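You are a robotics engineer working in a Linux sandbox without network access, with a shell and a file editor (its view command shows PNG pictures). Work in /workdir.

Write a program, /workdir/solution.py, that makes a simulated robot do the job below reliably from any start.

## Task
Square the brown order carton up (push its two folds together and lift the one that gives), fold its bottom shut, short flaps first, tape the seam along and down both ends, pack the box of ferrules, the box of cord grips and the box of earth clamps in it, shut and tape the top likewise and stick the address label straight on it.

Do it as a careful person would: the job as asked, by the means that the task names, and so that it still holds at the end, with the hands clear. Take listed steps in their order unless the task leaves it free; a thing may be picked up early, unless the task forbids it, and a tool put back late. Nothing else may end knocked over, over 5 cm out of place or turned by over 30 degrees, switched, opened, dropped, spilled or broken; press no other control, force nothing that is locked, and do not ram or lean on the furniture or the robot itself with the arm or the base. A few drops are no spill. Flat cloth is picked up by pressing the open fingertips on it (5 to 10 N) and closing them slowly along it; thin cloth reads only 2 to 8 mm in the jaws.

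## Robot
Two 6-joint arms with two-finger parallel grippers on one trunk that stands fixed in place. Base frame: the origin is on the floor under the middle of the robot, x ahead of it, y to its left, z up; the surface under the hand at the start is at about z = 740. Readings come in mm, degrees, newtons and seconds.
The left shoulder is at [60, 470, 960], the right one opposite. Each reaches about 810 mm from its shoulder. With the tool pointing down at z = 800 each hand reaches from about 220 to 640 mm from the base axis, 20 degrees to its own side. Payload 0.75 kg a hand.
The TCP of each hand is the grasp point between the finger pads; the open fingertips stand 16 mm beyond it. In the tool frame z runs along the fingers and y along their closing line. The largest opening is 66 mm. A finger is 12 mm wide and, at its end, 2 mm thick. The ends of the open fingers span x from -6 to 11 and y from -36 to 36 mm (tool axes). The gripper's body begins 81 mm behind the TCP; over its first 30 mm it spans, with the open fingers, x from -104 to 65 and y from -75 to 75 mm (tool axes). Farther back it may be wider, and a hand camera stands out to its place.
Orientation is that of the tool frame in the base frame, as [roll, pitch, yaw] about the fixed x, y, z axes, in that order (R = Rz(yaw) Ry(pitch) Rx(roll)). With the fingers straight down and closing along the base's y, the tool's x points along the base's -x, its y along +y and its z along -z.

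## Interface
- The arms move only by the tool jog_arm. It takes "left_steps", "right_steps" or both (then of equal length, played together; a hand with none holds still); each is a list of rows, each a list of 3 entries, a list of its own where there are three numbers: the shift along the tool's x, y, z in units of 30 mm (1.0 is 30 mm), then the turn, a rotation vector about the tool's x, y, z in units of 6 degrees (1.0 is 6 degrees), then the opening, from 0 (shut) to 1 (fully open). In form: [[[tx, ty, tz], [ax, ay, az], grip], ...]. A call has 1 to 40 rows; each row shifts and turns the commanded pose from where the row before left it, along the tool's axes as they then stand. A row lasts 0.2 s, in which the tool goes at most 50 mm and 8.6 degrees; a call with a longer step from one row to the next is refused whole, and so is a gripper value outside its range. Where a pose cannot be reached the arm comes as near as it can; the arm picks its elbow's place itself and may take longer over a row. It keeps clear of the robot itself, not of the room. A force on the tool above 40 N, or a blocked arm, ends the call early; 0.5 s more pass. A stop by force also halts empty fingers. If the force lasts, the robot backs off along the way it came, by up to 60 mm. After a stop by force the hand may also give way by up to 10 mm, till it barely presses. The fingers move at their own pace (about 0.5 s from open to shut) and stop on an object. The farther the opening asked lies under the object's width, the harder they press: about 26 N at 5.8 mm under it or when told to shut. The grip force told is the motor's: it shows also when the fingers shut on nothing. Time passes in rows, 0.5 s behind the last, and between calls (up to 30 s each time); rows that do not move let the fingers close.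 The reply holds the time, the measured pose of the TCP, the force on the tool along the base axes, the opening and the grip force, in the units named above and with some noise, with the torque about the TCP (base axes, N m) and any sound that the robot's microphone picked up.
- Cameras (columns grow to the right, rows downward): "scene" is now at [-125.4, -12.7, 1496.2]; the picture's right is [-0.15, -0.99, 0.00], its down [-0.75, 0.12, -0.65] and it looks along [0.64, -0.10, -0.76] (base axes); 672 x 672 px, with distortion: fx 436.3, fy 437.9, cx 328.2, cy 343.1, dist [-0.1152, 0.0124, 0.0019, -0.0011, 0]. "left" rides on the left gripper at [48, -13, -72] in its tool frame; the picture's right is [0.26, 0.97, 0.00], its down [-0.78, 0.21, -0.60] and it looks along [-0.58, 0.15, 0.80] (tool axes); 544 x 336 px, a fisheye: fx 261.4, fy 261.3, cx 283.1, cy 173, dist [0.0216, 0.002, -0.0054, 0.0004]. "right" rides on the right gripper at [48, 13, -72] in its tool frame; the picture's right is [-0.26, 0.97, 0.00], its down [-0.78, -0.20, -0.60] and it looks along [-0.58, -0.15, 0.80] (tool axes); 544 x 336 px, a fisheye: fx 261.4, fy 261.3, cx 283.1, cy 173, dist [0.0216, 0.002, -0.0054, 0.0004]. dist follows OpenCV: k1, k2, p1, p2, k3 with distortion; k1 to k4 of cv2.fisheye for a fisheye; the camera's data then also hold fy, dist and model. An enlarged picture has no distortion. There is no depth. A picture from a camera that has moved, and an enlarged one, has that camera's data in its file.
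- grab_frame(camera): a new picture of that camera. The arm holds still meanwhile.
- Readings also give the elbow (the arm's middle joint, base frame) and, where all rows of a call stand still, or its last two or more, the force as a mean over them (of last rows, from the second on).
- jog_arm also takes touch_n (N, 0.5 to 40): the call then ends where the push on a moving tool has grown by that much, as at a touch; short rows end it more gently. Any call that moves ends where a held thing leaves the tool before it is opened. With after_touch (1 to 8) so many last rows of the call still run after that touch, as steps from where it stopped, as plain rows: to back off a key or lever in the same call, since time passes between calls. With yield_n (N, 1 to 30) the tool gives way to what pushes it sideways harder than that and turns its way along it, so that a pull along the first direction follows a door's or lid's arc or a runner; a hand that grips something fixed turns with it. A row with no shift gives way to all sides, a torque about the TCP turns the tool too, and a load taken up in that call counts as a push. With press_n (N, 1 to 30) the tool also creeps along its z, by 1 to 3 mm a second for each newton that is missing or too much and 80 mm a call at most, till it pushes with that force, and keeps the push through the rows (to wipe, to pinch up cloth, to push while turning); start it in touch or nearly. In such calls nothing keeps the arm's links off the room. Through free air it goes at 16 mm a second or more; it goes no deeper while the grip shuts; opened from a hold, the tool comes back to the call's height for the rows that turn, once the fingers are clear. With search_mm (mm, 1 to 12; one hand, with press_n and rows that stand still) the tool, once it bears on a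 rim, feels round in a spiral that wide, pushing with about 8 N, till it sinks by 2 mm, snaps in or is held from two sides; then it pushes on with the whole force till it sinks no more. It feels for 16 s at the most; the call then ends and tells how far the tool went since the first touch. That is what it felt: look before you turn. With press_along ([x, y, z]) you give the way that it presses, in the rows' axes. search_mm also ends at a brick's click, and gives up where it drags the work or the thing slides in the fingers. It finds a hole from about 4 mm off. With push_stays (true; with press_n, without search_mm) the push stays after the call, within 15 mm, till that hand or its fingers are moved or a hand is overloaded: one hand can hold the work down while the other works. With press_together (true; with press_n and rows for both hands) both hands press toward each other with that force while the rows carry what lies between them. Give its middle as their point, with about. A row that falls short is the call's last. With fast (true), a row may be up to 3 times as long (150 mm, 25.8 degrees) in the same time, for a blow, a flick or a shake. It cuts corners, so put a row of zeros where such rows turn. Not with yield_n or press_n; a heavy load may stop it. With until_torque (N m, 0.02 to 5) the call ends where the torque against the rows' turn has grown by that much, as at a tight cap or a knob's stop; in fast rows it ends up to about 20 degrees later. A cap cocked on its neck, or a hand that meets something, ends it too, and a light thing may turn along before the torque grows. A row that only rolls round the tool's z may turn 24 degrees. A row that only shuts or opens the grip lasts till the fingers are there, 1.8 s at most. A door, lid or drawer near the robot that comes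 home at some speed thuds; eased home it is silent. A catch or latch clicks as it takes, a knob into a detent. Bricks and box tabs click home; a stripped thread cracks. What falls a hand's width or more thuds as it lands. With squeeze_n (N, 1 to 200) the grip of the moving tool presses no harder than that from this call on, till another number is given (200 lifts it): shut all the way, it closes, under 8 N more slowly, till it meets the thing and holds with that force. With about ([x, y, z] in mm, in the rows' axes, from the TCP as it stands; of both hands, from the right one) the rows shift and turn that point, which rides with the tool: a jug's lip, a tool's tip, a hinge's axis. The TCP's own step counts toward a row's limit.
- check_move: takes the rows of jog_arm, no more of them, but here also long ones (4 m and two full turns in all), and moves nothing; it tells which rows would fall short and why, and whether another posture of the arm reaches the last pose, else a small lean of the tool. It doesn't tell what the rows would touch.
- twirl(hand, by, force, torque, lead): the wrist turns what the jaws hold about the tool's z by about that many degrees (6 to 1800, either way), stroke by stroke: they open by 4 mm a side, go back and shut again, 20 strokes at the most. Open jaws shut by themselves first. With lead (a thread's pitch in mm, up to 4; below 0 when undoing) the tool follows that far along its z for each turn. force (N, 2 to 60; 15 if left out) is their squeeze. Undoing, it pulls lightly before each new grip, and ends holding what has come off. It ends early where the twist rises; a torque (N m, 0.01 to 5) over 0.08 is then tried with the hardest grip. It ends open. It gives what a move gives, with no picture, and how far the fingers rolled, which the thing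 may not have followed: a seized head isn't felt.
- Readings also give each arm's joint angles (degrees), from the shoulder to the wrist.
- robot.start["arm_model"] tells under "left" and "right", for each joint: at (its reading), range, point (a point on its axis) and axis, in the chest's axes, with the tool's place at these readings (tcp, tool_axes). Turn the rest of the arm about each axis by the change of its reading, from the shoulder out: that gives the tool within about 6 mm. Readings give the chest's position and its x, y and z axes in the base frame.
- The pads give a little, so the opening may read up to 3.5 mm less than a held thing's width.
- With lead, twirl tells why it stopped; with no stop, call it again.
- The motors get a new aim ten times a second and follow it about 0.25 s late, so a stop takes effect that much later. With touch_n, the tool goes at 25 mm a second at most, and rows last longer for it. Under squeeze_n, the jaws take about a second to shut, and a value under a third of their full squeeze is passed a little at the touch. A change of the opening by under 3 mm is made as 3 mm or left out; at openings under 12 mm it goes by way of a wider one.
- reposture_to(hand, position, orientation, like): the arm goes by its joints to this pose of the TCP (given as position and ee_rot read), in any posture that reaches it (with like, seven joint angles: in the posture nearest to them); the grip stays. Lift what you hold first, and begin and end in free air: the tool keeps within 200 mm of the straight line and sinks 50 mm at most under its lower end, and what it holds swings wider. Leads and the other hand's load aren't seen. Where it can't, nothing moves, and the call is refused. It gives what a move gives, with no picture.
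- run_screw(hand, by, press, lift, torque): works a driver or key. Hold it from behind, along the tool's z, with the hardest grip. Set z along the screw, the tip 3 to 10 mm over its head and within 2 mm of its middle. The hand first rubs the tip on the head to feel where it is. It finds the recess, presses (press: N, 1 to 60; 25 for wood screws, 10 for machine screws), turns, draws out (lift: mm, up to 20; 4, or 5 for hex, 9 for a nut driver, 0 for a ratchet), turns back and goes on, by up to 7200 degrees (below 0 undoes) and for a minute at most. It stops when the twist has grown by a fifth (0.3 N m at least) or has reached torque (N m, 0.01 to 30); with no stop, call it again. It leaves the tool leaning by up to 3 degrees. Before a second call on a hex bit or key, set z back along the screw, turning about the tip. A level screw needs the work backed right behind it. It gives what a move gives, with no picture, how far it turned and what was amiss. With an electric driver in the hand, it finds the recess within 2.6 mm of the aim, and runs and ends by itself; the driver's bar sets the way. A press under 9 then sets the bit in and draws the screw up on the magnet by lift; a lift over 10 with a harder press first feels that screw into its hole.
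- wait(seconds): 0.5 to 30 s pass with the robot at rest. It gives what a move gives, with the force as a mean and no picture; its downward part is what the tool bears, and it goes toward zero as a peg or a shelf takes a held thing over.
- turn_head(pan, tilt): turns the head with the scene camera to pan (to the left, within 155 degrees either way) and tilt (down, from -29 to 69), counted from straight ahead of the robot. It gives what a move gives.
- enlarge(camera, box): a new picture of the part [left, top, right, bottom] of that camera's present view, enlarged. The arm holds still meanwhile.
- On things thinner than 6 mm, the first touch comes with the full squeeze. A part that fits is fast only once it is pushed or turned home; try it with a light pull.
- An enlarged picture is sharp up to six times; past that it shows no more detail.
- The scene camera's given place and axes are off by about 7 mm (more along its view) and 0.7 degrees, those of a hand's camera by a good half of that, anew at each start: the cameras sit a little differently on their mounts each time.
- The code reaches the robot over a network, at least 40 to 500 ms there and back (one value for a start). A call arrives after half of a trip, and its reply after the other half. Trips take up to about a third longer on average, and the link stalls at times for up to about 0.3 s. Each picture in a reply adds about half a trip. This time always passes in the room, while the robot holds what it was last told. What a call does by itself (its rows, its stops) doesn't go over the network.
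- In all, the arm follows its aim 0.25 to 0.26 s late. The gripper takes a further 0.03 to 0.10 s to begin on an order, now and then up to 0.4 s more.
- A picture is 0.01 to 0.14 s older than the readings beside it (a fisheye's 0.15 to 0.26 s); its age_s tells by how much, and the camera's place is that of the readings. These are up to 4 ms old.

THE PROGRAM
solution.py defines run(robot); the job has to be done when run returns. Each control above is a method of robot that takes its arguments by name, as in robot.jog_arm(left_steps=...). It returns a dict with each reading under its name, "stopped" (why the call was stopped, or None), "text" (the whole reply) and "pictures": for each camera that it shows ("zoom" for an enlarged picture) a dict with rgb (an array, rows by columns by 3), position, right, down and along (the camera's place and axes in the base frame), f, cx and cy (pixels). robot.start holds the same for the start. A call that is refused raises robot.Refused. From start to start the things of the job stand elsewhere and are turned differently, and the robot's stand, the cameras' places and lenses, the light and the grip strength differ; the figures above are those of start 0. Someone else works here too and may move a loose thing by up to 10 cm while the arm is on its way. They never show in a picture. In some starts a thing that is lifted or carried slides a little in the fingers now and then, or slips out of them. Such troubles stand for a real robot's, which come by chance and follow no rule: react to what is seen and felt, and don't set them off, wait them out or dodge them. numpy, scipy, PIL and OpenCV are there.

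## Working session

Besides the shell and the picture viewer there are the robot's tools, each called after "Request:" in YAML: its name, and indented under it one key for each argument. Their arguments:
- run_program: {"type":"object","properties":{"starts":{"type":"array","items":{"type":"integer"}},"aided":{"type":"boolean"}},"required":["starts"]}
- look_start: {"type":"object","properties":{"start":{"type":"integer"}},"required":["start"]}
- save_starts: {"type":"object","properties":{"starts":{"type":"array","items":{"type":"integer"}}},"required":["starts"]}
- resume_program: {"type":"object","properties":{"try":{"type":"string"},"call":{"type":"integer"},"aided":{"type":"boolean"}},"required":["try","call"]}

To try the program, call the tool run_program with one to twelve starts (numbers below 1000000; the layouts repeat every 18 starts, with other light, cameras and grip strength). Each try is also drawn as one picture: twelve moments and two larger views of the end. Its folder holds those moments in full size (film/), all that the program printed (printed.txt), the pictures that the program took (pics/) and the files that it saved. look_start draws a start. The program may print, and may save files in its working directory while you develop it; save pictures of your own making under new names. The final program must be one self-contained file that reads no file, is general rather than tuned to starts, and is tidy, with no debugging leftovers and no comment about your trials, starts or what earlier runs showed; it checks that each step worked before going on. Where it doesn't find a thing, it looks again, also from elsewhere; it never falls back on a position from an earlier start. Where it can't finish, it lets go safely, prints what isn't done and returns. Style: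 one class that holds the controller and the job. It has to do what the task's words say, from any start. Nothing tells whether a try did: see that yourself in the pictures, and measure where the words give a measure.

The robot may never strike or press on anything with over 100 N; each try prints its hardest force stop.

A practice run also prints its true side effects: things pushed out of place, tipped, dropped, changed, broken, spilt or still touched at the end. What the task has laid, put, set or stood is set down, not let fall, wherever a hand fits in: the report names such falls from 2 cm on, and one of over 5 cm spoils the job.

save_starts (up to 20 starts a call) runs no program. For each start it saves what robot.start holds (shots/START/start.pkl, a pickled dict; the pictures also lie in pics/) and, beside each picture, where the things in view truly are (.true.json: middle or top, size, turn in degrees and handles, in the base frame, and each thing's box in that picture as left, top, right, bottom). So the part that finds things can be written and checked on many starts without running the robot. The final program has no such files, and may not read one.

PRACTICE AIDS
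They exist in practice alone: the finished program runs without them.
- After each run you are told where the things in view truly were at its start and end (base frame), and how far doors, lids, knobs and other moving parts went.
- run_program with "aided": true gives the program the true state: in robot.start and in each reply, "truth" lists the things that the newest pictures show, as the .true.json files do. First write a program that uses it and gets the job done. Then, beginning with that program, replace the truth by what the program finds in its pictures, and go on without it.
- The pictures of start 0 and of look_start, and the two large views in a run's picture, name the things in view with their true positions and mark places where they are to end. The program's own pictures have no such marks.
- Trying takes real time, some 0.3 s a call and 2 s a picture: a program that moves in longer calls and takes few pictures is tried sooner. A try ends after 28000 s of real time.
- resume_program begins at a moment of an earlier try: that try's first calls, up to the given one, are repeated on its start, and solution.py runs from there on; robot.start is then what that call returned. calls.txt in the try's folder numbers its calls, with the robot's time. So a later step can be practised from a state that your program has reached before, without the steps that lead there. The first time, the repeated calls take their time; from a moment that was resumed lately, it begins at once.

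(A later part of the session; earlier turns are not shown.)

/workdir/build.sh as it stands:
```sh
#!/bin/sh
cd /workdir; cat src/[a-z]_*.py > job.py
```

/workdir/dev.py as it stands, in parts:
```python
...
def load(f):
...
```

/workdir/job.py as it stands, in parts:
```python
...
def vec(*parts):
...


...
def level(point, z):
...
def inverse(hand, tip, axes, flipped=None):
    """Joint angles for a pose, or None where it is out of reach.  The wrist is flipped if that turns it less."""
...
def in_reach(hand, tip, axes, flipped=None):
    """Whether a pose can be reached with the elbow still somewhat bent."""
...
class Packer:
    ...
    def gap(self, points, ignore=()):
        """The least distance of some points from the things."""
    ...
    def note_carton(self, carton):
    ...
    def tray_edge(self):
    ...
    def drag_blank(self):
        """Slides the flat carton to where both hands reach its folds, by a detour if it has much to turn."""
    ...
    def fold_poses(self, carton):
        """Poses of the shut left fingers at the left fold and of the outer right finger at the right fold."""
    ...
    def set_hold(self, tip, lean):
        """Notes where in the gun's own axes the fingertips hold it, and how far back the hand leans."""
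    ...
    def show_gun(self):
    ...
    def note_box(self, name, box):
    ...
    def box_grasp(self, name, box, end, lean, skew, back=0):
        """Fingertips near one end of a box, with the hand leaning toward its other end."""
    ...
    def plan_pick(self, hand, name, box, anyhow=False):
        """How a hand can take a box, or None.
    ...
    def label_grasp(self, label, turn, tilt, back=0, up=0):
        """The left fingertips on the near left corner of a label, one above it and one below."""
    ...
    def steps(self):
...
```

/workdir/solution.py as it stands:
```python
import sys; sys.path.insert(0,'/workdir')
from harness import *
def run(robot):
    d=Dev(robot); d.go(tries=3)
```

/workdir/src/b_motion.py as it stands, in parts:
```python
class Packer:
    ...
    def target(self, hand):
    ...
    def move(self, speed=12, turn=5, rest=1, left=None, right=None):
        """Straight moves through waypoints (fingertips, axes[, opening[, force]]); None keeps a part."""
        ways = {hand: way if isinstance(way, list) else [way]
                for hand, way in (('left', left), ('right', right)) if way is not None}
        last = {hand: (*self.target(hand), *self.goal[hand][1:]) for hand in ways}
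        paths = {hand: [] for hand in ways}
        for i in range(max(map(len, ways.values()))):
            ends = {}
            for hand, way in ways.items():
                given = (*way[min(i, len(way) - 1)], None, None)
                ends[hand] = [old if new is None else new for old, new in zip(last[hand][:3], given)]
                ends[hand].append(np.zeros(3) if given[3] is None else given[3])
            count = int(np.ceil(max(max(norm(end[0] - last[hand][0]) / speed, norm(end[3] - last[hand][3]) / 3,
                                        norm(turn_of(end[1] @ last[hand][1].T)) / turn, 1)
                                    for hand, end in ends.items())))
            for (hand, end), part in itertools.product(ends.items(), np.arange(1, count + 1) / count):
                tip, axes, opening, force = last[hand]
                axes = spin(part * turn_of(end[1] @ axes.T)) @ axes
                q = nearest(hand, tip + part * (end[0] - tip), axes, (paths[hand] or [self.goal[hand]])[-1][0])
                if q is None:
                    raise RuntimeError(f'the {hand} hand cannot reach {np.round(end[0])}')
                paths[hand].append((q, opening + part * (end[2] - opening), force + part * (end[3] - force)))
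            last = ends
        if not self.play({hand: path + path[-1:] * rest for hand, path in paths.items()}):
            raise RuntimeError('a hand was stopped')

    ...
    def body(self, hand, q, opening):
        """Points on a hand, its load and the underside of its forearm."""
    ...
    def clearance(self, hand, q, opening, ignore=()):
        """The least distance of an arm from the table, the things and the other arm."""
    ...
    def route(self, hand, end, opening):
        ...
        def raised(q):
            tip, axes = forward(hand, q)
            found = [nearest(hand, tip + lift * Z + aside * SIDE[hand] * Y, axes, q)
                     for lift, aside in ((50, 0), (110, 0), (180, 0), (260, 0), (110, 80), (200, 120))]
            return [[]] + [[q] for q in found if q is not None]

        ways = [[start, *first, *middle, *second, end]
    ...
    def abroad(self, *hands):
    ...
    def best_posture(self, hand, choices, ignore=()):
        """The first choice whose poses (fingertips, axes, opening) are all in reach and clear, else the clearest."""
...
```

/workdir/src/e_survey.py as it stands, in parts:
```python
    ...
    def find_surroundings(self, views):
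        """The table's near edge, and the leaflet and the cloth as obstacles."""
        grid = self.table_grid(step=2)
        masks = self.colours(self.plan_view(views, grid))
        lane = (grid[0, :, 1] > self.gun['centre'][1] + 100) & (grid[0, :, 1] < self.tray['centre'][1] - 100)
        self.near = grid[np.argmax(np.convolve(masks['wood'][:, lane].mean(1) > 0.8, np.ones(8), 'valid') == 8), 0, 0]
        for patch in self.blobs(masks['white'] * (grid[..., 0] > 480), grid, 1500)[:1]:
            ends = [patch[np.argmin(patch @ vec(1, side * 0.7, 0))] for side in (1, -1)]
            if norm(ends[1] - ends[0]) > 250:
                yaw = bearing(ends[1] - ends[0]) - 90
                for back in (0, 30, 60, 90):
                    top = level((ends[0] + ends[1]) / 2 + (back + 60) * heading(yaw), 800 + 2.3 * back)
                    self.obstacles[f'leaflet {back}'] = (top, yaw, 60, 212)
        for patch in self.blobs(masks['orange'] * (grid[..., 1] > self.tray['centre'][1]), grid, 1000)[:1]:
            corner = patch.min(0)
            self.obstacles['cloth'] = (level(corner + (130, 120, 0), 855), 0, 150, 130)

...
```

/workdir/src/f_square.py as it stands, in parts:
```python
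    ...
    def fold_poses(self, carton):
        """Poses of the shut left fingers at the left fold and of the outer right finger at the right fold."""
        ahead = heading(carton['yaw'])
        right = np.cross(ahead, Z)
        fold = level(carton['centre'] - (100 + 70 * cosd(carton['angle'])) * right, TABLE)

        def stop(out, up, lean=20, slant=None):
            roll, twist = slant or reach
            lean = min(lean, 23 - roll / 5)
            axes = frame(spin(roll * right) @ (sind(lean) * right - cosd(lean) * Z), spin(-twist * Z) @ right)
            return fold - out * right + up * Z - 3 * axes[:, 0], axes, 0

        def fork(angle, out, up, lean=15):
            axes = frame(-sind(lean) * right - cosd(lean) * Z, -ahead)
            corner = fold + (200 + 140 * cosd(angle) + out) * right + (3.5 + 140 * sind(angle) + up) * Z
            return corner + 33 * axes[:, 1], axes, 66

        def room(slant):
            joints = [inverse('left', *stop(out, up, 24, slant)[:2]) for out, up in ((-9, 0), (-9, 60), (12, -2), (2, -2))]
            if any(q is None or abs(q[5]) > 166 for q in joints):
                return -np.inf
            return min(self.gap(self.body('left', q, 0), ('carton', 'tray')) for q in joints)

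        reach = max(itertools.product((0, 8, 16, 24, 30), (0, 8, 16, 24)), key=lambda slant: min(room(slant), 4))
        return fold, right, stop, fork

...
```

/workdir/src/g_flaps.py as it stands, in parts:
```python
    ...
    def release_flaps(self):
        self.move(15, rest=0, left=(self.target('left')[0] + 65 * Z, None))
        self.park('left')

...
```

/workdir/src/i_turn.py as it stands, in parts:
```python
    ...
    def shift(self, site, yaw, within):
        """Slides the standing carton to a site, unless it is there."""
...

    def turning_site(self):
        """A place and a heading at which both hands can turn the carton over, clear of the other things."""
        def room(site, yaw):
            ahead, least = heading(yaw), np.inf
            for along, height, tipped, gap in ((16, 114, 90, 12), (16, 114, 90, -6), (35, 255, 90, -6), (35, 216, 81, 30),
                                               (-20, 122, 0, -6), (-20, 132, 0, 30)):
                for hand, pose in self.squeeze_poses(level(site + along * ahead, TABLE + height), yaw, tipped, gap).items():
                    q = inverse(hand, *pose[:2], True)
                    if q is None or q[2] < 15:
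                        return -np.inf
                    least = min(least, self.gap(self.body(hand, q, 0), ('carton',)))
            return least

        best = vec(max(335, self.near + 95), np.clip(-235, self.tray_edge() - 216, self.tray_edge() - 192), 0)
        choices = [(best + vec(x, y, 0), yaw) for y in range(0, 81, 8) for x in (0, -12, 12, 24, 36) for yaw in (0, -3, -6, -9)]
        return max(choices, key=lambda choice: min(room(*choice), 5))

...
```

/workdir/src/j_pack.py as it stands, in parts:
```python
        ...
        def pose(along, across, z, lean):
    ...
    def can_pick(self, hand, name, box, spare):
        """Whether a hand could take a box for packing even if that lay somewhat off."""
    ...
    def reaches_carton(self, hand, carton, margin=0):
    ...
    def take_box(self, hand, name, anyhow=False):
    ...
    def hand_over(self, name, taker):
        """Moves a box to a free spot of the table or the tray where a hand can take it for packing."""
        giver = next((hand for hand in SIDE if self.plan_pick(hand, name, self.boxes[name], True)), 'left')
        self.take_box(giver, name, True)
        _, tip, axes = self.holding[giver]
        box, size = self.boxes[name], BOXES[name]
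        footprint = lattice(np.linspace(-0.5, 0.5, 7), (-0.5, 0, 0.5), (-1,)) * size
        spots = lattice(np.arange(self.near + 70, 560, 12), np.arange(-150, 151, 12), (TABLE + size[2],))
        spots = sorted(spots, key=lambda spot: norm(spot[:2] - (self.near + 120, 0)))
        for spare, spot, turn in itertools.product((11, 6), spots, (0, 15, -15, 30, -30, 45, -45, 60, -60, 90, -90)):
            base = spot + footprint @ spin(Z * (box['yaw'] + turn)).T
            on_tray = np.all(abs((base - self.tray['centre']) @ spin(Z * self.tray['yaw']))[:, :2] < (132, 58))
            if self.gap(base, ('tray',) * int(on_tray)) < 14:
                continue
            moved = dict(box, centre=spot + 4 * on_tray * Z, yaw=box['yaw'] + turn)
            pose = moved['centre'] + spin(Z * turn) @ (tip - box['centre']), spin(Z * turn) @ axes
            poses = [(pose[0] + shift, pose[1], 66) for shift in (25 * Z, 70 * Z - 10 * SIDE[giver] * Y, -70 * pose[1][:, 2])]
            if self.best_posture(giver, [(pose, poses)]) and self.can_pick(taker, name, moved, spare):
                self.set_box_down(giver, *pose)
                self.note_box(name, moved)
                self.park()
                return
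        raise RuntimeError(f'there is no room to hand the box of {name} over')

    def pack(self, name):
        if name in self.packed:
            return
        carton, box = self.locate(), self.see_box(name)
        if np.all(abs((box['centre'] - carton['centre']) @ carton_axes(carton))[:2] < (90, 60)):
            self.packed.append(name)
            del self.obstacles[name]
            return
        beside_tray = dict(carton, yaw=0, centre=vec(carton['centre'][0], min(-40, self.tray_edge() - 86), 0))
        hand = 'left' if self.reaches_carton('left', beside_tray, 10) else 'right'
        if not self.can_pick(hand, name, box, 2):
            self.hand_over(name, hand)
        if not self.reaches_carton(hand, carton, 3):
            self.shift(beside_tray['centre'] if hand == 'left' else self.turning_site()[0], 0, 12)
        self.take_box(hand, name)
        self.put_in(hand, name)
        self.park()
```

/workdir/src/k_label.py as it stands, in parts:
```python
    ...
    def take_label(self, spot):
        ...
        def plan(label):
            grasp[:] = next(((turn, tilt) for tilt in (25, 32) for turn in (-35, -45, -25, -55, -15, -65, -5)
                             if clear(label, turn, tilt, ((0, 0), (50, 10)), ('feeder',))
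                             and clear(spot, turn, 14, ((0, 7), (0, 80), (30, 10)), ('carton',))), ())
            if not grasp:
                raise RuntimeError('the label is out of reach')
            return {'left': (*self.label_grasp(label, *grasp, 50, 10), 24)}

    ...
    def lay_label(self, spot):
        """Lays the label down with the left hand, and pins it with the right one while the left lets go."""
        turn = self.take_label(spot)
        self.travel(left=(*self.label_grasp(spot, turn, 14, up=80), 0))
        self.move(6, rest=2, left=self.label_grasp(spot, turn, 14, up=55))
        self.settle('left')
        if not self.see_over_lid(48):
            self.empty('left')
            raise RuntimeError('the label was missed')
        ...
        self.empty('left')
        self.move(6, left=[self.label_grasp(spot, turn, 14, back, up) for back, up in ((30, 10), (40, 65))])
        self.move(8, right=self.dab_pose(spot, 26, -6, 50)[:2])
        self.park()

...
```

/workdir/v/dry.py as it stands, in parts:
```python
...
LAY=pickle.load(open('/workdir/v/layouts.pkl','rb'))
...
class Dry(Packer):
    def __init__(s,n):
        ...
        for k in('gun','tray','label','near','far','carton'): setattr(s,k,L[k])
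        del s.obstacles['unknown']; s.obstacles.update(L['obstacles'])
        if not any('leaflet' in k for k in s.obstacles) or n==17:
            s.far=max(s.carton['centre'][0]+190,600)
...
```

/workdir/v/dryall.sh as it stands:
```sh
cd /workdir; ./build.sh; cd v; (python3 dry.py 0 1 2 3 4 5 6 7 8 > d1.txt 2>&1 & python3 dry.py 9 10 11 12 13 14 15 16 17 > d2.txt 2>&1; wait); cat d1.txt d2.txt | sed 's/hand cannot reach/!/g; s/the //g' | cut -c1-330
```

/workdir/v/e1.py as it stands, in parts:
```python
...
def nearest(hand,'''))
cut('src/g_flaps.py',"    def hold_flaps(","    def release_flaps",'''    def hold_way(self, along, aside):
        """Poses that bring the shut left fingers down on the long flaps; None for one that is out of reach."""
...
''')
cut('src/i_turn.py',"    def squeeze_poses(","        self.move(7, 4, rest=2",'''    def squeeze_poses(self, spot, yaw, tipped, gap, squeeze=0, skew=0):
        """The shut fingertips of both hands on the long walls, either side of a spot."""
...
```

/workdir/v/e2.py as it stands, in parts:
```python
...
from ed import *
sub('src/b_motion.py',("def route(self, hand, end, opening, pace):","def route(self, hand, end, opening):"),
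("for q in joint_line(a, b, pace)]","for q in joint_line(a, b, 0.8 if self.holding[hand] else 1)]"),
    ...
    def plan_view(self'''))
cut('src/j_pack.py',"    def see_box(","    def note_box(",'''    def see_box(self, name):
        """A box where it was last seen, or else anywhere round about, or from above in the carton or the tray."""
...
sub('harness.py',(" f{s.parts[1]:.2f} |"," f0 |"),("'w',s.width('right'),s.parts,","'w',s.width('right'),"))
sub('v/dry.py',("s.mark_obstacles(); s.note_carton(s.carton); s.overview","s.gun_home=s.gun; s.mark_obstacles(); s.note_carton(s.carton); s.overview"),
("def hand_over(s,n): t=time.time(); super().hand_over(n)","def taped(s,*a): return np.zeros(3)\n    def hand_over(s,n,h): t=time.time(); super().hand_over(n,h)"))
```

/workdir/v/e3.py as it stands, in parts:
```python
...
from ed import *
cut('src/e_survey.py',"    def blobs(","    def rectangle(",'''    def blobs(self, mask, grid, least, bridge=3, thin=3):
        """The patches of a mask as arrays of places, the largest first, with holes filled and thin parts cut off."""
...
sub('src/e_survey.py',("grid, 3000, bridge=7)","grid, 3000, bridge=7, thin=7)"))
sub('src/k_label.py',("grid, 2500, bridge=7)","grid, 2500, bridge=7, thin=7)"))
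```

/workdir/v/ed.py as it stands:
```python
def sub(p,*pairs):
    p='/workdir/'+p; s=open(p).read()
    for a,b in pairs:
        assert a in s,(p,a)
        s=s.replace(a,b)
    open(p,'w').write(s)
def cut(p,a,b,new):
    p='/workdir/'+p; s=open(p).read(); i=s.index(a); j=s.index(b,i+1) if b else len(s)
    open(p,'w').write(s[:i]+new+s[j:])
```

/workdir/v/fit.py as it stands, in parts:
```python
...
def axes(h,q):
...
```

```bash
cd /workdir/v; cat > jit.py <<'EOF'
from dry import *
import dry
class J(Dry):
    def __init__(s,n,seed):
        s.r=r=np.random.default_rng(1000*n+seed); keep=copy.deepcopy(LAY[n]); L=LAY[n]
        def j(t,mm=7,deg=2,d=None):
            t['centre']=t['centre']+(vec(*r.uniform(-mm,mm,2),0) if d is None else d); t['yaw']+=r.uniform(-deg,deg)
        d=vec(*r.uniform(-7,7,2),0); j(L['tray'],d=d)
        for b in L['boxes'].values(): j(b,d=d+vec(*r.uniform(-2,2,2),0))
        j(L['gun'],9,4); j(L['label']); j(L['carton']); L['near']+=r.uniform(-6,8)
        super().__init__(n); LAY[n]=keep; s.moved=0
    def park(s,*h): super().park(*h); s.moved=1
    def locate(s,*states,loose=None,reach=0,swing=0,**e):
        c={**s.carton,**e,**(states[0] if states else {})}
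        if s.moved and not s.abroad():
            k=1 if states or e.get('centre') is not None else .5
            c=dict(c,centre=c['centre']+k*vec(*s.r.normal(0,3,2),0),yaw=c['yaw']+k*s.r.normal(0,1.5))
            if c['angle']>60: c['angle']=s.r.uniform(86,94)
        s.moved=0
        return s.note_carton(c)
    def see_hold(s):
        s.show_gun(); s.set_hold(vec(s.r.uniform(-44,-34),-17,s.r.uniform(-15,-7)),s.r.uniform(37,45))
    def see_box(s,n):
        b=super().see_box(n)
        if not s.abroad(): b=s.note_box(n,dict(b,centre=b['centre']+vec(*s.r.normal(0,1,2),0)))
        return b
if __name__=='__main__':
  for seed in map(int,sys.argv[1].split(',')):
   for n in map(int,sys.argv[2:]) if sys.argv[2:] else range(18):
    d=J(n,seed); out=[]
    for i,(name,f) in enumerate(d.steps()[1:]):
        d.low={}; dry.V=os.environ.get('V')==str(i+1)
        try: f()
        except RuntimeError as e:
            tb=[x for x in traceback.extract_tb(e.__traceback__) if x.name not in('move','travel','route','<module>','approach','roll','park')]
            out.append(f"[{i+1} FAIL {tb[-1].name}:{tb[-1].lineno} {e} {d.carton['centre'][:2]} {d.carton['yaw']:.0f}]"); break
        skip={**dict.fromkeys((4,6,12,14),('r:roll','r:hand')),15:('l:feed',)}.get(i+1,())
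        low={k:v for k,v in d.low.items() if ':' in k and not any(x in k for x in skip) and (v<1 or 'jump' in k or 'q3' in k and v<14)}
        if low: out.append(f'{i+1}:'+','.join(f'{k}={v}' for k,v in low.items()))
    if out: print(n,f's{seed}',' '.join(out),flush=True)
EOF
(python3 jit.py 1,2,3 > j1.txt 2>&1 & python3 jit.py 4,5,6 > j2.txt 2>&1; wait); cat j1.txt j2.txt | sort -n | sed 's/hand cannot reach/!/g; s/the //g' | cut -c1-250
```

```text
0 s1 1:l:ferr=0
3 s1 4:r:jump=27 6:r:jump=27 12:r:jump=27 14:r:jump=27
3 s4 4:r:jump=29 6:r:jump=29 12:r:jump=29 14:r:jump=29
3 s5 4:r:jump=30 6:r:jump=30 12:r:jump=30 14:r:jump=30
4 s1 [4 FAIL release_flaps:1247 left ! [ 434. -210.  994.] [ 397. -191.] -12]
4 s4 [10 FAIL set_box_down:1662 left ! [453.   8. 768.] [ 380. -248.] 1]
4 s5 [10 FAIL set_box_down:1662 left ! [451.   7. 768.] [ 397. -251.] 2]
10 s1 15:l:clot=-2
10 s3 15:l:plat=0
10 s5 4:r:jump=26 6:r:jump=26 12:r:jump=26 14:r:jump=26 15:l:clot=0
13 s1 1:r:roll=-1 14:r:plat=-3
13 s2 1:r:roll=-1 4:r:plat=-10 6:r:plat=-1 12:r:plat=-6 14:r:plat=-5
13 s3 4:r:plat=-1 6:r:plat=0 14:r:plat=-3
13 s4 4:r:plat=-6 6:r:plat=-2 12:r:plat=-1 14:r:plat=-2
13 s5 1:r:roll=0
13 s6 4:r:plat=-1 6:r:plat=0 14:r:plat=-2
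15 s1 [15 FAIL plan:1767 label is out of reach [ 352. -178.] -11]
15 s6 15:l:clot=-3
```

```bash
cd /workdir/v; V=4 python3 jit.py 2 13 | grep -B1 -A2 "hit r:plat" | cut -c1-140 | head -24; cat > t5.py <<'EOF'
from jit import *
d=J(15,1)
for i,(name,f) in enumerate(d.steps()[1:15]): f()
top,_,left=d.lid(); spot={'centre':top+33*left,'yaw':d.carton['yaw']}; label=d.label; print(label,d.obstacles['cloth'],spot)
for tilt in (25,32,40):
  for turn in (-55,-45,-35,-25,-15,-5,5,15):
    o=[]
    for L,t,ways,ig in ((label,tilt,((0,0),(50,10)),('feeder',)),(spot,14,((0,7),(0,80),(30,10)),('carton',))):
        for w in ways:
            q=inverse('left',*d.label_grasp(L,turn,t,*w)); 
            o.append('--' if q is None else '%d(q3 %d q5 %d)'%(d.clearance('left',q,24,ig),q[2],q[4]))
    print(tilt,turn,*o)
EOF
python3 t5.py
```

```text
    put_gun_back 1356 r 4 [ 320. -632.  757.] [-56.  21. 146. -86. -37.  20.]
        hit r:plat 0 [ 93.  14. -69.] [ 175. -652.  801.]
        hit r:plat -10 [ 93.  14. -69.] [ 165. -654.  818.]
        hit r:plat -10 [ 93.  14. -69.] [ 165. -654.  818.]
    put_gun_back 1357 r 5 [ 281. -641.  824.] [ -66.    4.  148. -113.  -43.   43.]
    park 541 r 21 [ 301. -470. 1055.] [  0. -22. 110.   0.  92.   0.]
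{'centre': array([557., 257., 815.]), 'yaw': -12.674297597201805} (array([636., 454., 855.]), 0, 150, 130) {'centre': array([ 358., -145.,  855.]), 'yaw': -10.743632362253}
25 -55 -36(q3 110 q5 56) -22(q3 114 q5 60) 35(q3 97 q5 -35) 97(q3 97 q5 -26) 37(q3 105 q5 -39)
25 -45 -26(q3 117 q5 51) -12(q3 124 q5 55) 34(q3 95 q5 -36) 83(q3 96 q5 -28) 37(q3 103 q5 -40)
25 -35 -21(q3 123 q5 -47) -6(q3 131 q5 -51) 34(q3 91 q5 -40) 73(q3 92 q5 -35) 25(q3 99 q5 -44)
25 -25 -6(q3 127 q5 -45) 0(q3 137 q5 -50) 34(q3 85 q5 46) 66(q3 85 q5 43) 10(q3 91 q5 -49)
25 -15 0(q3 129 q5 -45) 9(q3 139 q5 -50) 26(q3 76 q5 54) 62(q3 76 q5 53) 0(q3 81 q5 57)
25 -5 4(q3 129 q5 -44) 19(q3 139 q5 -50) 21(q3 63 q5 63) 60(q3 64 q5 64) -7(q3 68 q5 66)
25 5 13(q3 127 q5 -45) 29(q3 137 q5 -50) 20(q3 45 q5 74) 60(q3 46 q5 75) -9(q3 49 q5 76)
25 15 22(q3 123 q5 -47) 38(q3 131 q5 -51) -- -- --
32 -55 -36(q3 109 q5 50) -22(q3 114 q5 53) 35(q3 97 q5 -35) 97(q3 97 q5 -26) 37(q3 105 q5 -39)
32 -45 -21(q3 116 q5 43) -11(q3 123 q5 47) 34(q3 95 q5 -36) 83(q3 96 q5 -28) 37(q3 103 q5 -40)
32 -35 -15(q3 121 q5 -38) -4(q3 130 q5 -42) 34(q3 91 q5 -40) 73(q3 92 q5 -35) 25(q3 99 q5 -44)
32 -25 -5(q3 125 q5 -34) 1(q3 135 q5 -38) 34(q3 85 q5 46) 66(q3 85 q5 43) 10(q3 91 q5 -49)
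32 -15 0(q3 127 q5 -32) 9(q3 137 q5 -37) 26(q3 76 q5 54) 62(q3 76 q5 53) 0(q3 81 q5 57)
32 -5 7(q3 127 q5 -32) 18(q3 137 q5 -37) 21(q3 63 q5 63) 60(q3 64 q5 64) -7(q3 68 q5 66)
32 5 14(q3 125 q5 -34) 28(q3 135 q5 -38) 20(q3 45 q5 74) 60(q3 46 q5 75) -9(q3 49 q5 76)
32 15 21(q3 121 q5 -37) 37(q3 130 q5 -41) -- -- --
40 -55 -27(q3 108 q5 43) -22(q3 113 q5 47) 35(q3 97 q5 -35) 97(q3 97 q5 -26) 37(q3 105 q5 -39)
40 -45 -22(q3 113 q5 35) -10(q3 121 q5 39) 34(q3 95 q5 -36) 83(q3 96 q5 -28) 37(q3 103 q5 -40)
40 -35 -15(q3 118 q5 28) -3(q3 127 q5 32) 34(q3 91 q5 -40) 73(q3 92 q5 -35) 25(q3 99 q5 -44)
40 -25 -7(q3 121 q5 -22) 2(q3 132 q5 -26) 34(q3 85 q5 46) 66(q3 85 q5 43) 10(q3 91 q5 -49)
40 -15 0(q3 123 q5 -18) 9(q3 134 q5 -22) 26(q3 76 q5 54) 62(q3 76 q5 53) 0(q3 81 q5 57)
40 -5 7(q3 123 q5 -18) 18(q3 134 q5 -22) 21(q3 63 q5 63) 60(q3 64 q5 64) -7(q3 68 q5 66)
40 5 15(q3 121 q5 -22) 27(q3 131 q5 -25) 20(q3 45 q5 74) 60(q3 46 q5 75) -9(q3 49 q5 76)
40 15 22(q3 118 q5 28) 36(q3 127 q5 31) -- -- --
```

```bash
cd /workdir; python3 - <<'EOF'
import json,glob
for n in (5,15,10,13):
  for f in glob.glob(f'shots/{n}/pics/*true.json')+glob.glob(f'shots/{n}/*true.json'):
    t=json.load(open(f)); t=t['things'] if isinstance(t,dict) else t
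    for x in t:
        if 'shirt' in x['name']: print(n,{k:v for k,v in x.items() if k in('centre','size','top','yaw')})
EOF
ls runs/105_start69/ runs/105_start69/film | head -30
```

```text
10 {'centre': [573.0, 469.0, 780.0]}
10 {'centre': [573.0, 469.0, 780.0]}
10 {'centre': [573.0, 469.0, 780.0]}
runs/105_start69/:
calls.txt
film
film.png
fit0010.jpg
fit0011.jpg
fit0065.jpg
fit0067.jpg
fit0069.jpg
fit0073.jpg
fit0074.jpg
fit0076.jpg
fit0100.jpg
fit0102.jpg
fit0104.jpg
fit0115.jpg
fit0117.jpg
fit0119.jpg
fit0125.jpg
fit0127.jpg
fit0134.jpg
fit0136.jpg
fit0144.jpg
fit0146.jpg
fit0152.jpg
fit0154.jpg
fit0160.jpg
fit0162.jpg
fit0171.jpg
fit0173.jpg
```

View /workdir/runs/105_start69/film.png

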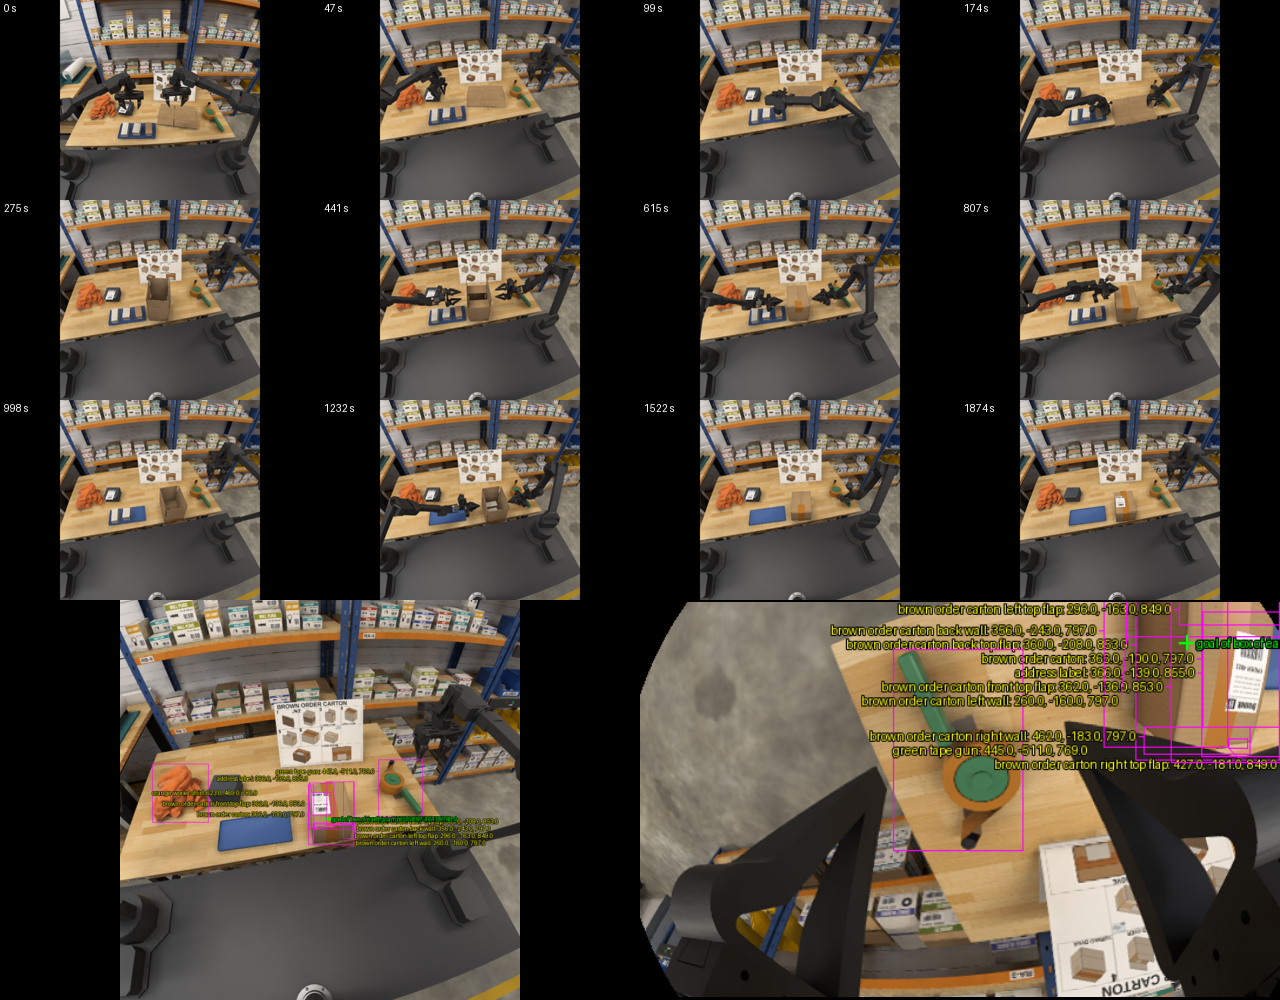

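```bash
cd /workdir; cat > /tmp/e.py <<'EOF'
import sys; sys.path.insert(0,'/workdir/v')
from ed import *
sub('src/e_survey.py',("(level(corner + (130, 120, 0), 855), 0, 150, 130)","(level(corner + (130, 120, 0), 832), 0, 142, 128)"))
sub('src/g_flaps.py',("        self.move(15, rest=0, left=(self.target('left')[0] + 65 * Z, None))\n",
 "        tip, axes = self.target('left')\n        self.move(15, rest=0, left=(tip + 55 * Z - 25 * axes[:, 2], axes))\n"))
sub('src/j_pack.py',("            if self.best_posture(giver, [(pose, poses)]) and self.can_pick(taker, name, moved, spare):",
 "            if (in_reach(giver, pose[0] - 3 * Z, pose[1]) and self.best_posture(giver, [(pose, poses)])\n                    and self.can_pick(taker, name, moved, spare)):"))
sub('v/dry.py',("del s.obstacles['unknown']; s.obstacles.update(L['obstacles'])","del s.obstacles['unknown']; s.obstacles.update(L['obstacles'])\n        if 'cloth' in s.obstacles: s.obstacles['cloth']=(level(s.obstacles['cloth'][0],832),0,142,128)"))
EOF
python3 /tmp/e.py; ./build.sh; cd v; (python3 jit.py 1,4,7,8 > j1.txt 2>&1 & python3 jit.py 5,9,10,11 > j2.txt 2>&1; wait); cat j1.txt j2.txt | sort -n | sed 's/hand cannot reach/!/g; s/the //g; s/[0-9]*:r:plat=[-0-9]* *//g; s/[0-9]*:r:jump=[-0-9]* *//g' | awk 'NF>2' | cut -c1-250
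```

```text
0 s1 1:l:ferr=0
7 s7 [10 FAIL take_box:1644 no clear way for right hand [ 345. -223.] 0]
10 s4 15:l:clot=0
10 s8 15:l:clot=0
10 s9 15:l:clot=0
13 s1 1:r:roll=-1 
13 s10 1:r:roll=0 
13 s11 1:r:roll=-1
13 s5 1:r:roll=0
13 s8 1:r:roll=-1
15 s1 [15 FAIL plan:1769 label is out of reach [ 352. -178.] -11]
15 s7 15:l:clot=-1
15 s8 15:l:clot=0
```

```bash
cd /workdir/v; python3 t5.py | sed -n '1p;5,8p'; V=10 python3 jit.py 7 7 | tail -8 | cut -c1-150; cat > t6.py <<'EOF'
from jit import *
d=J(7,7)
for i,(name,f) in enumerate(d.steps()[1:11]):
    try: f()
    except RuntimeError as e: print(e)
n='earth clamps'; b=d.boxes[n]; ch=d.plan_pick('right',n,b); print(b,ch)
for back in (0,70):
    p=d.box_grasp(n,b,*ch,back); q=inverse('right',*p[:2]); print(q,d.clearance('right',q,66),{k:round(d.gap(d.body('right',q,66),[o for o in d.obstacles if o!=k])) for k in d.obstacles})
EOF
python3 t6.py
```

```text
{'centre': array([557., 257., 815.]), 'yaw': -12.674297597201805} (array([636., 454., 832.]), 0, 142, 128) {'centre': array([ 358., -145.,  855.]), 'yaw': -10.743632362253}
25 -25 -3(q3 127 q5 -45) 11(q3 137 q5 -50) 34(q3 85 q5 46) 66(q3 85 q5 43) 10(q3 91 q5 -49)
25 -15 4(q3 129 q5 -45) 20(q3 139 q5 -50) 26(q3 76 q5 54) 62(q3 76 q5 53) 0(q3 81 q5 57)
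25 -5 14(q3 129 q5 -44) 28(q3 139 q5 -50) 21(q3 63 q5 63) 60(q3 64 q5 64) -7(q3 68 q5 66)
25 5 23(q3 127 q5 -45) 36(q3 137 q5 -50) 20(q3 45 q5 74) 60(q3 46 q5 75) -9(q3 49 q5 76)
    take_box 1649 l 4 [478.  44. 768.] [ 37.  48.  76.  41.  40. -78.]
    take_box 1658 l 7 [478.  44. 838.] [ 37.  41.  75.  36.  47. -70.]
    set_box_down 1661 l 30 [367. -40. 834.] [ 70.  49.  59. -36.  65.  87.]
    set_box_down 1663 l 11 [367. -40. 764.] [ 70.  56.  60. -39.  59.  93.]
    set_box_down 1664 l 3 [367. -40. 764.] [ 70.  56.  60. -39.  59.  93.]
    set_box_down 1665 l 6 [328. -43. 822.] [ 74.  48.  64. -37.  65.  93.]
    park 541 l 18 [ 301.  470. 1055.] [  0. -22. 110.   0.  92.   0.]
7 s7 [10 FAIL take_box:1644 no clear way for the right hand [ 345. -223.] 0]
no clear way for the right hand
{'centre': array([340., -43., 780.]), 'yaw': 3.575631608530344} (1, 34, 0)
[  49.   61.   50.   24.   94. -138.] 8.99999999999988 {'platform': 132, 'leaflet 0': 226, 'leaflet 30': 220, 'leaflet 60': 239, 'leaflet 90': 269, 'cloth': 311, 'tray': 13, 'feeder': 134, 'carton': 32, 'roll': 341, 'handle': 361, 'roller': 432, 'earth clamps': 9}
[  47.   67.   27.   24.  111. -133.] 34.51072358949091 {'platform': 171, 'leaflet 0': 204, 'leaflet 30': 212, 'leaflet 60': 208, 'leaflet 90': 230, 'cloth': 309, 'tray': 68, 'feeder': 139, 'carton': 35, 'roll': 313, 'handle': 339, 'roller': 408, 'earth clamps': 40}
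```

```bash
cd /workdir; cat > /tmp/e.py <<'EOF'
import sys; sys.path.insert(0,'/workdir/v')
from ed import *
sub('src/k_label.py',("((0, 7), (0, 80), (30, 10))","((0, 7), (0, 80), (30, 16))"),("((30, 10), (40, 65))","((18, 9), (30, 16), (40, 65))"))
sub('src/b_motion.py',("            return [[]] + [[q] for q in found if q is not None]\n",
 "            found = [q for q in found if q is not None]\n            return [[]] + [[q] for q in found + [q - vec(0, back, 0, 0, 0, 0) for back in (12, 26) if len(found) < 4]]\n"))
EOF
python3 /tmp/e.py; ./build.sh; cd v; python3 jit.py 7 7; python3 jit.py 1 15;  (python3 jit.py 12,13,14,15 > j1.txt 2>&1 & python3 jit.py 16,17,18,19 > j2.txt 2>&1; wait); cat j1.txt j2.txt | sort -n | sed 's/hand cannot reach/!/g; s/the //g; s/[0-9]*:r:plat=[-0-9]* *//g; s/[0-9]*:r:jump=[-0-9]* *//g' | awk 'NF>2' | cut -c1-250
```

```text
15 s1 [15 FAIL plan:1770 the label is out of reach [ 352. -178.] -11]
0 s19 1:l:ferr=-1
1 s19 1:l:ferr=0
10 s12 15:l:clot=0
10 s18 15:l:clot=0
10 s19 15:l:clot=0
13 s12 1:r:roll=-1 
13 s13 1:r:roll=-1 
13 s14 1:r:roll=-1 
13 s15 1:r:roll=-1
13 s16 1:r:roll=0 
13 s17 [1 FAIL push_folds:1054 left ! [ 327. -137.  747.] [ 327. -322.] 0]
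13 s18 [1 FAIL push_folds:1054 left ! [ 340. -134.  747.] [ 340. -319.] 0]
15 s14 15:l:clot=0
15 s16 15:l:clot=0
17 s16 10:l:feed=0
```

```bash
cd /workdir/v; sed -i 's/(30,10)),(.carton/(30,16)),("carton"/; s/("carton".,)/("carton",)/' t5.py; python3 t5.py | sed -n '1p;5,8p'; sed -n 1054p ../job.py; cat > t6.py <<'EOF'
from jit import *
for seed in (17,18,1):
  d=J(13,seed); d.drag_blank(); c=d.locate(); print(c['centre'],c['yaw'],d.tray_edge())
  fold,right,stop,fork=d.fold_poses(c)
  for sl in itertools.product((0,8,16,24,30),(0,8,16,24)):
    Q=[inverse('left',*stop(o,u,l,sl)[:2]) for o,u,l in ((-9,0,24),(-9,60,24),(12,-2,24),(2,-2,24),(12,60,20),(12,0,20),(2,-2,20),(12,-12,20))]
    print(sl,' '.join('--' if q is None else '%d/%d'%(q[1],q[2]) for q in Q),end=' | ' if sl[1]%16==0 else '\n')
  break
EOF
python3 t6.py
```

```text
{'centre': array([557., 257., 815.]), 'yaw': -12.674297597201805} (array([636., 454., 832.]), 0, 142, 128) {'centre': array([ 358., -145.,  855.]), 'yaw': -10.743632362253}
25 -25 -3(q3 127 q5 -45) 11(q3 137 q5 -50) 34(q3 85 q5 46) 66(q3 85 q5 43) 10(q3 92 q5 49)
25 -15 4(q3 129 q5 -45) 20(q3 139 q5 -50) 26(q3 76 q5 54) 62(q3 76 q5 53) 0(q3 81 q5 57)
25 -5 14(q3 129 q5 -44) 28(q3 139 q5 -50) 21(q3 63 q5 63) 60(q3 64 q5 64) -7(q3 68 q5 66)
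25 5 23(q3 127 q5 -45) 36(q3 137 q5 -50) 20(q3 45 q5 74) 60(q3 46 q5 75) -7(q3 49 q5 76)
        self.move(12, left=stop(12, 8), right=fork(start, 16, 0))
[ 327. -322.    0.] 0 -106.06434623791247
(0, 0) -- -- 66/40 -- 64/31 -- -- -- | (0, 8) -- -- 66/40 -- 64/31 -- -- --
(0, 16) -- -- 66/39 -- 65/30 -- -- -- | (0, 24) -- -- 67/39 -- 65/30 -- -- --
(8, 0) -- 66/28 64/45 67/39 59/42 65/42 -- 66/42 | (8, 8) -- 66/28 64/45 67/38 59/41 65/42 -- 66/42
(8, 16) -- 66/27 64/45 67/38 59/41 65/42 -- 66/41 | (8, 24) -- 67/27 64/44 67/38 60/41 65/41 -- 66/41
(16, 0) -- 63/34 62/48 65/43 56/48 62/49 65/43 64/48 | (16, 8) -- 63/34 62/48 65/42 56/48 62/48 65/42 64/48
(16, 16) -- 64/34 63/48 65/42 56/48 62/48 65/42 64/48 | (16, 24) -- 64/33 63/48 66/42 57/48 62/48 66/42 64/48
(24, 0) -- 62/38 62/51 65/45 56/51 62/51 65/45 63/50 | (24, 8) -- 62/38 62/50 65/45 56/51 62/51 65/45 63/50
(24, 16) -- 62/37 62/50 65/45 56/51 62/50 65/45 63/50 | (24, 24) -- 63/37 62/50 65/44 56/50 62/50 65/44 63/50
(30, 0) -- 62/39 -- -- -- -- -- -- | (30, 8) -- 62/39 63/51 65/46 56/52 62/51 65/46 64/51
(30, 16) -- 62/39 63/51 65/46 56/52 62/51 65/46 64/51 | (30, 24) -- 62/39 63/51 65/45 56/52 62/51 65/45 64/50
```

```bash
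cd /workdir; cat > /tmp/e.py <<'EOF'
import sys; sys.path.insert(0,'/workdir/v')
from ed import *
sub('src/k_label.py',("((0, 7), (0, 80), (30, 16))","((0, 7), (0, 80), (20 - turn / 3.5, 10))"),
 ("        self.move(6, left=[self.label_grasp(spot, turn, 14, back, up) for back, up in ((18, 9), (30, 16), (40, 65))])\n",
  "        self.move(6, left=[self.label_grasp(spot, turn, 14, back - turn / 3.5, up) for back, up in ((20, 10), (26, 65))])\n"))
cut('src/f_square.py',"            if any(q is None or abs(q[5]) > 166","        reach = max(","""            return min(-100 - q_index if q is None or abs(q[5]) > 166 else self.gap(self.body('left', q, 0), ('carton', 'tray'))
                       for q_index, q in enumerate(joints))

""")
sub('src/f_square.py',("""            joints = [inverse('left', *stop(out, up, 24, slant)[:2]) for out, up in ((-9, 0), (-9, 60), (12, -2), (2, -2))]
            return min(-100 - q_index if q is None or abs(q[5]) > 166 else self.gap(self.body('left', q, 0), ('carton', 'tray'))
                       for q_index, q in enumerate(joints))
""","""            joints = [inverse('left', *stop(out, up, 24, slant)[:2]) for out, up in ((-9, 0), (-9, 60), (-3, -2), (12, -2), (2, -2))]
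            usable = [q for q in joints if q is not None and abs(q[5]) < 166]
            return len(usable), min([4] + [self.gap(self.body('left', q, 0), ('carton', 'tray')) for q in usable])
"""),("key=lambda slant: min(room(slant), 4))","key=room)"))
EOF
python3 /tmp/e.py; ./build.sh; cd v; python3 jit.py 17,18 13; python3 jit.py 1 15;  (python3 jit.py 20,21,22 > j1.txt 2>&1 & python3 jit.py 23,24,25 > j2.txt 2>&1; wait); cat j1.txt j2.txt | sort -n | sed 's/hand cannot reach/!/g; s/the //g; s/[0-9]*:r:plat=[-0-9]* *//g; s/[0-9]*:r:jump=[-0-9]* *//g' | awk 'NF>2' | cut -c1-250
```

```text
13 s17 1:r:roll=-1
13 s18 1:r:roll=-1 4:r:plat=-2 12:r:plat=-5
0 s25 1:l:ferr=-1
6 s22 [9 FAIL hand_over:1711 there is no room to hand box of cord grips over [337. -63.] -2]
6 s25 [10 FAIL hand_over:1711 there is no room to hand box of earth clamps over [333. -62.] -1]
10 s22 15:l:clot=0
10 s23 15:l:clot=0
10 s25 15:l:clot=0
13 s20 1:r:roll=-1 
13 s22 1:r:roll=-1 
13 s23 1:r:roll=-1 
13 s24 1:r:roll=-1 
13 s25 1:r:roll=-1 
```

```bash
cd /workdir; cat > /tmp/e.py <<'EOF'
import sys; sys.path.insert(0,'/workdir/v')
from ed import *
cut('src/j_pack.py',"        beside_tray = dict(","        self.take_box(hand, name)\n        self.put_in","""        beside_tray = dict(carton, yaw=0, centre=vec(self.nearest_x(), min(-40, self.tray_edge() - 86), 0))
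        hand = 'left' if self.reaches_carton('left', beside_tray, 12) else 'right'
        if not self.reaches_carton(hand, carton, 3):
            self.shift(beside_tray['centre'] if hand == 'left' else self.turning_site()[0], 0, 9)
        if not self.can_pick(hand, name, box, 2):
            self.hand_over(name, hand)
""")
sub('src/i_turn.py',("best = vec(max(335, self.near + 95), np.clip","best = vec(self.nearest_x(), np.clip"),
("    def turning_site(self):","    def nearest_x(self):\n        \"\"\"How near the robot the carton can be tipped over and packed.\"\"\"\n        return max(335, self.near + 95)\n\n    def turning_site(self):"))
EOF
python3 /tmp/e.py; sh v/dryall.sh | grep -v '^(\|^None' | sed 's/7:site[^)]*)//; s/15:.*//'; cd v; python3 jit.py 22,25,26,27,28,29 6
```

```text
0 1092s/8  8:by=r 9:by=r 10:by=r 
1 991s/6 1:l:ferr=5  8:by=l 9:by=l 10:by=l 
2 1003s/6  8:by=l 9:by=l 10:by=l 
3 987s/6 1:l:ferr=6  8:by=l 9:by=l 10:by=l 
4 1117s/6 1:l:ferr=5  8:by=r 9:by=r 10:over=(418, 6, 784, 2, 0.1),by=r 
5 993s/6  8:by=l 9:by=l 10:by=l 
6 1007s/6 1:l:eart=6  8:over=(338, -30, 782, 7, 0.2),by=r 9:by=r 10:by=r 
7 1001s/6 1:l:ferr=6  8:by=r 9:by=r 10:over=(340, 42, 784, 2, 0.2),by=r 
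8 1003s/6  8:by=l 9:by=l 10:by=l 
9 1010s/6  8:by=l 9:by=l 10:by=l 
10 1026s/7  8:by=r 9:by=r 10:over=(344, 42, 784, -89, 0.2),by=r 
11 1004s/6  8:by=l 9:by=l 10:by=l 
12 1006s/6  8:by=r 9:by=r 10:over=(366, 42, 784, 2, 0.2),by=r 
13 1105s/6 1:r:roll=-1 4:r:plat=-1 6:r:plat=-1 ,l:cord=6 8:by=r 9:by=r 10:by=r 12:r:plat=-1 14:r:plat=-1 
14 1000s/6  8:by=l 9:by=l 10:by=l 
15 1066s/8  8:by=r 9:over=(322, -102, 785, 84, 1.4),by=r 10:over=(358, 54, 784, 90, 0.3),by=r 
16 1085s/7  8:by=r 9:by=r 10:by=r 
17 990s/6 1:l:ferr=6  8:by=l 9:by=l 10:by=l 
```

```bash
cd /workdir; cp solution.py dev_solution.py; ./build.sh; cp job.py solution.py; rm -rf src_bak106; cp -r src src_bak106; python3 -c "import solution; print(solution.run)"
```

```text
<function run at 0x7fc4b5119940>
```

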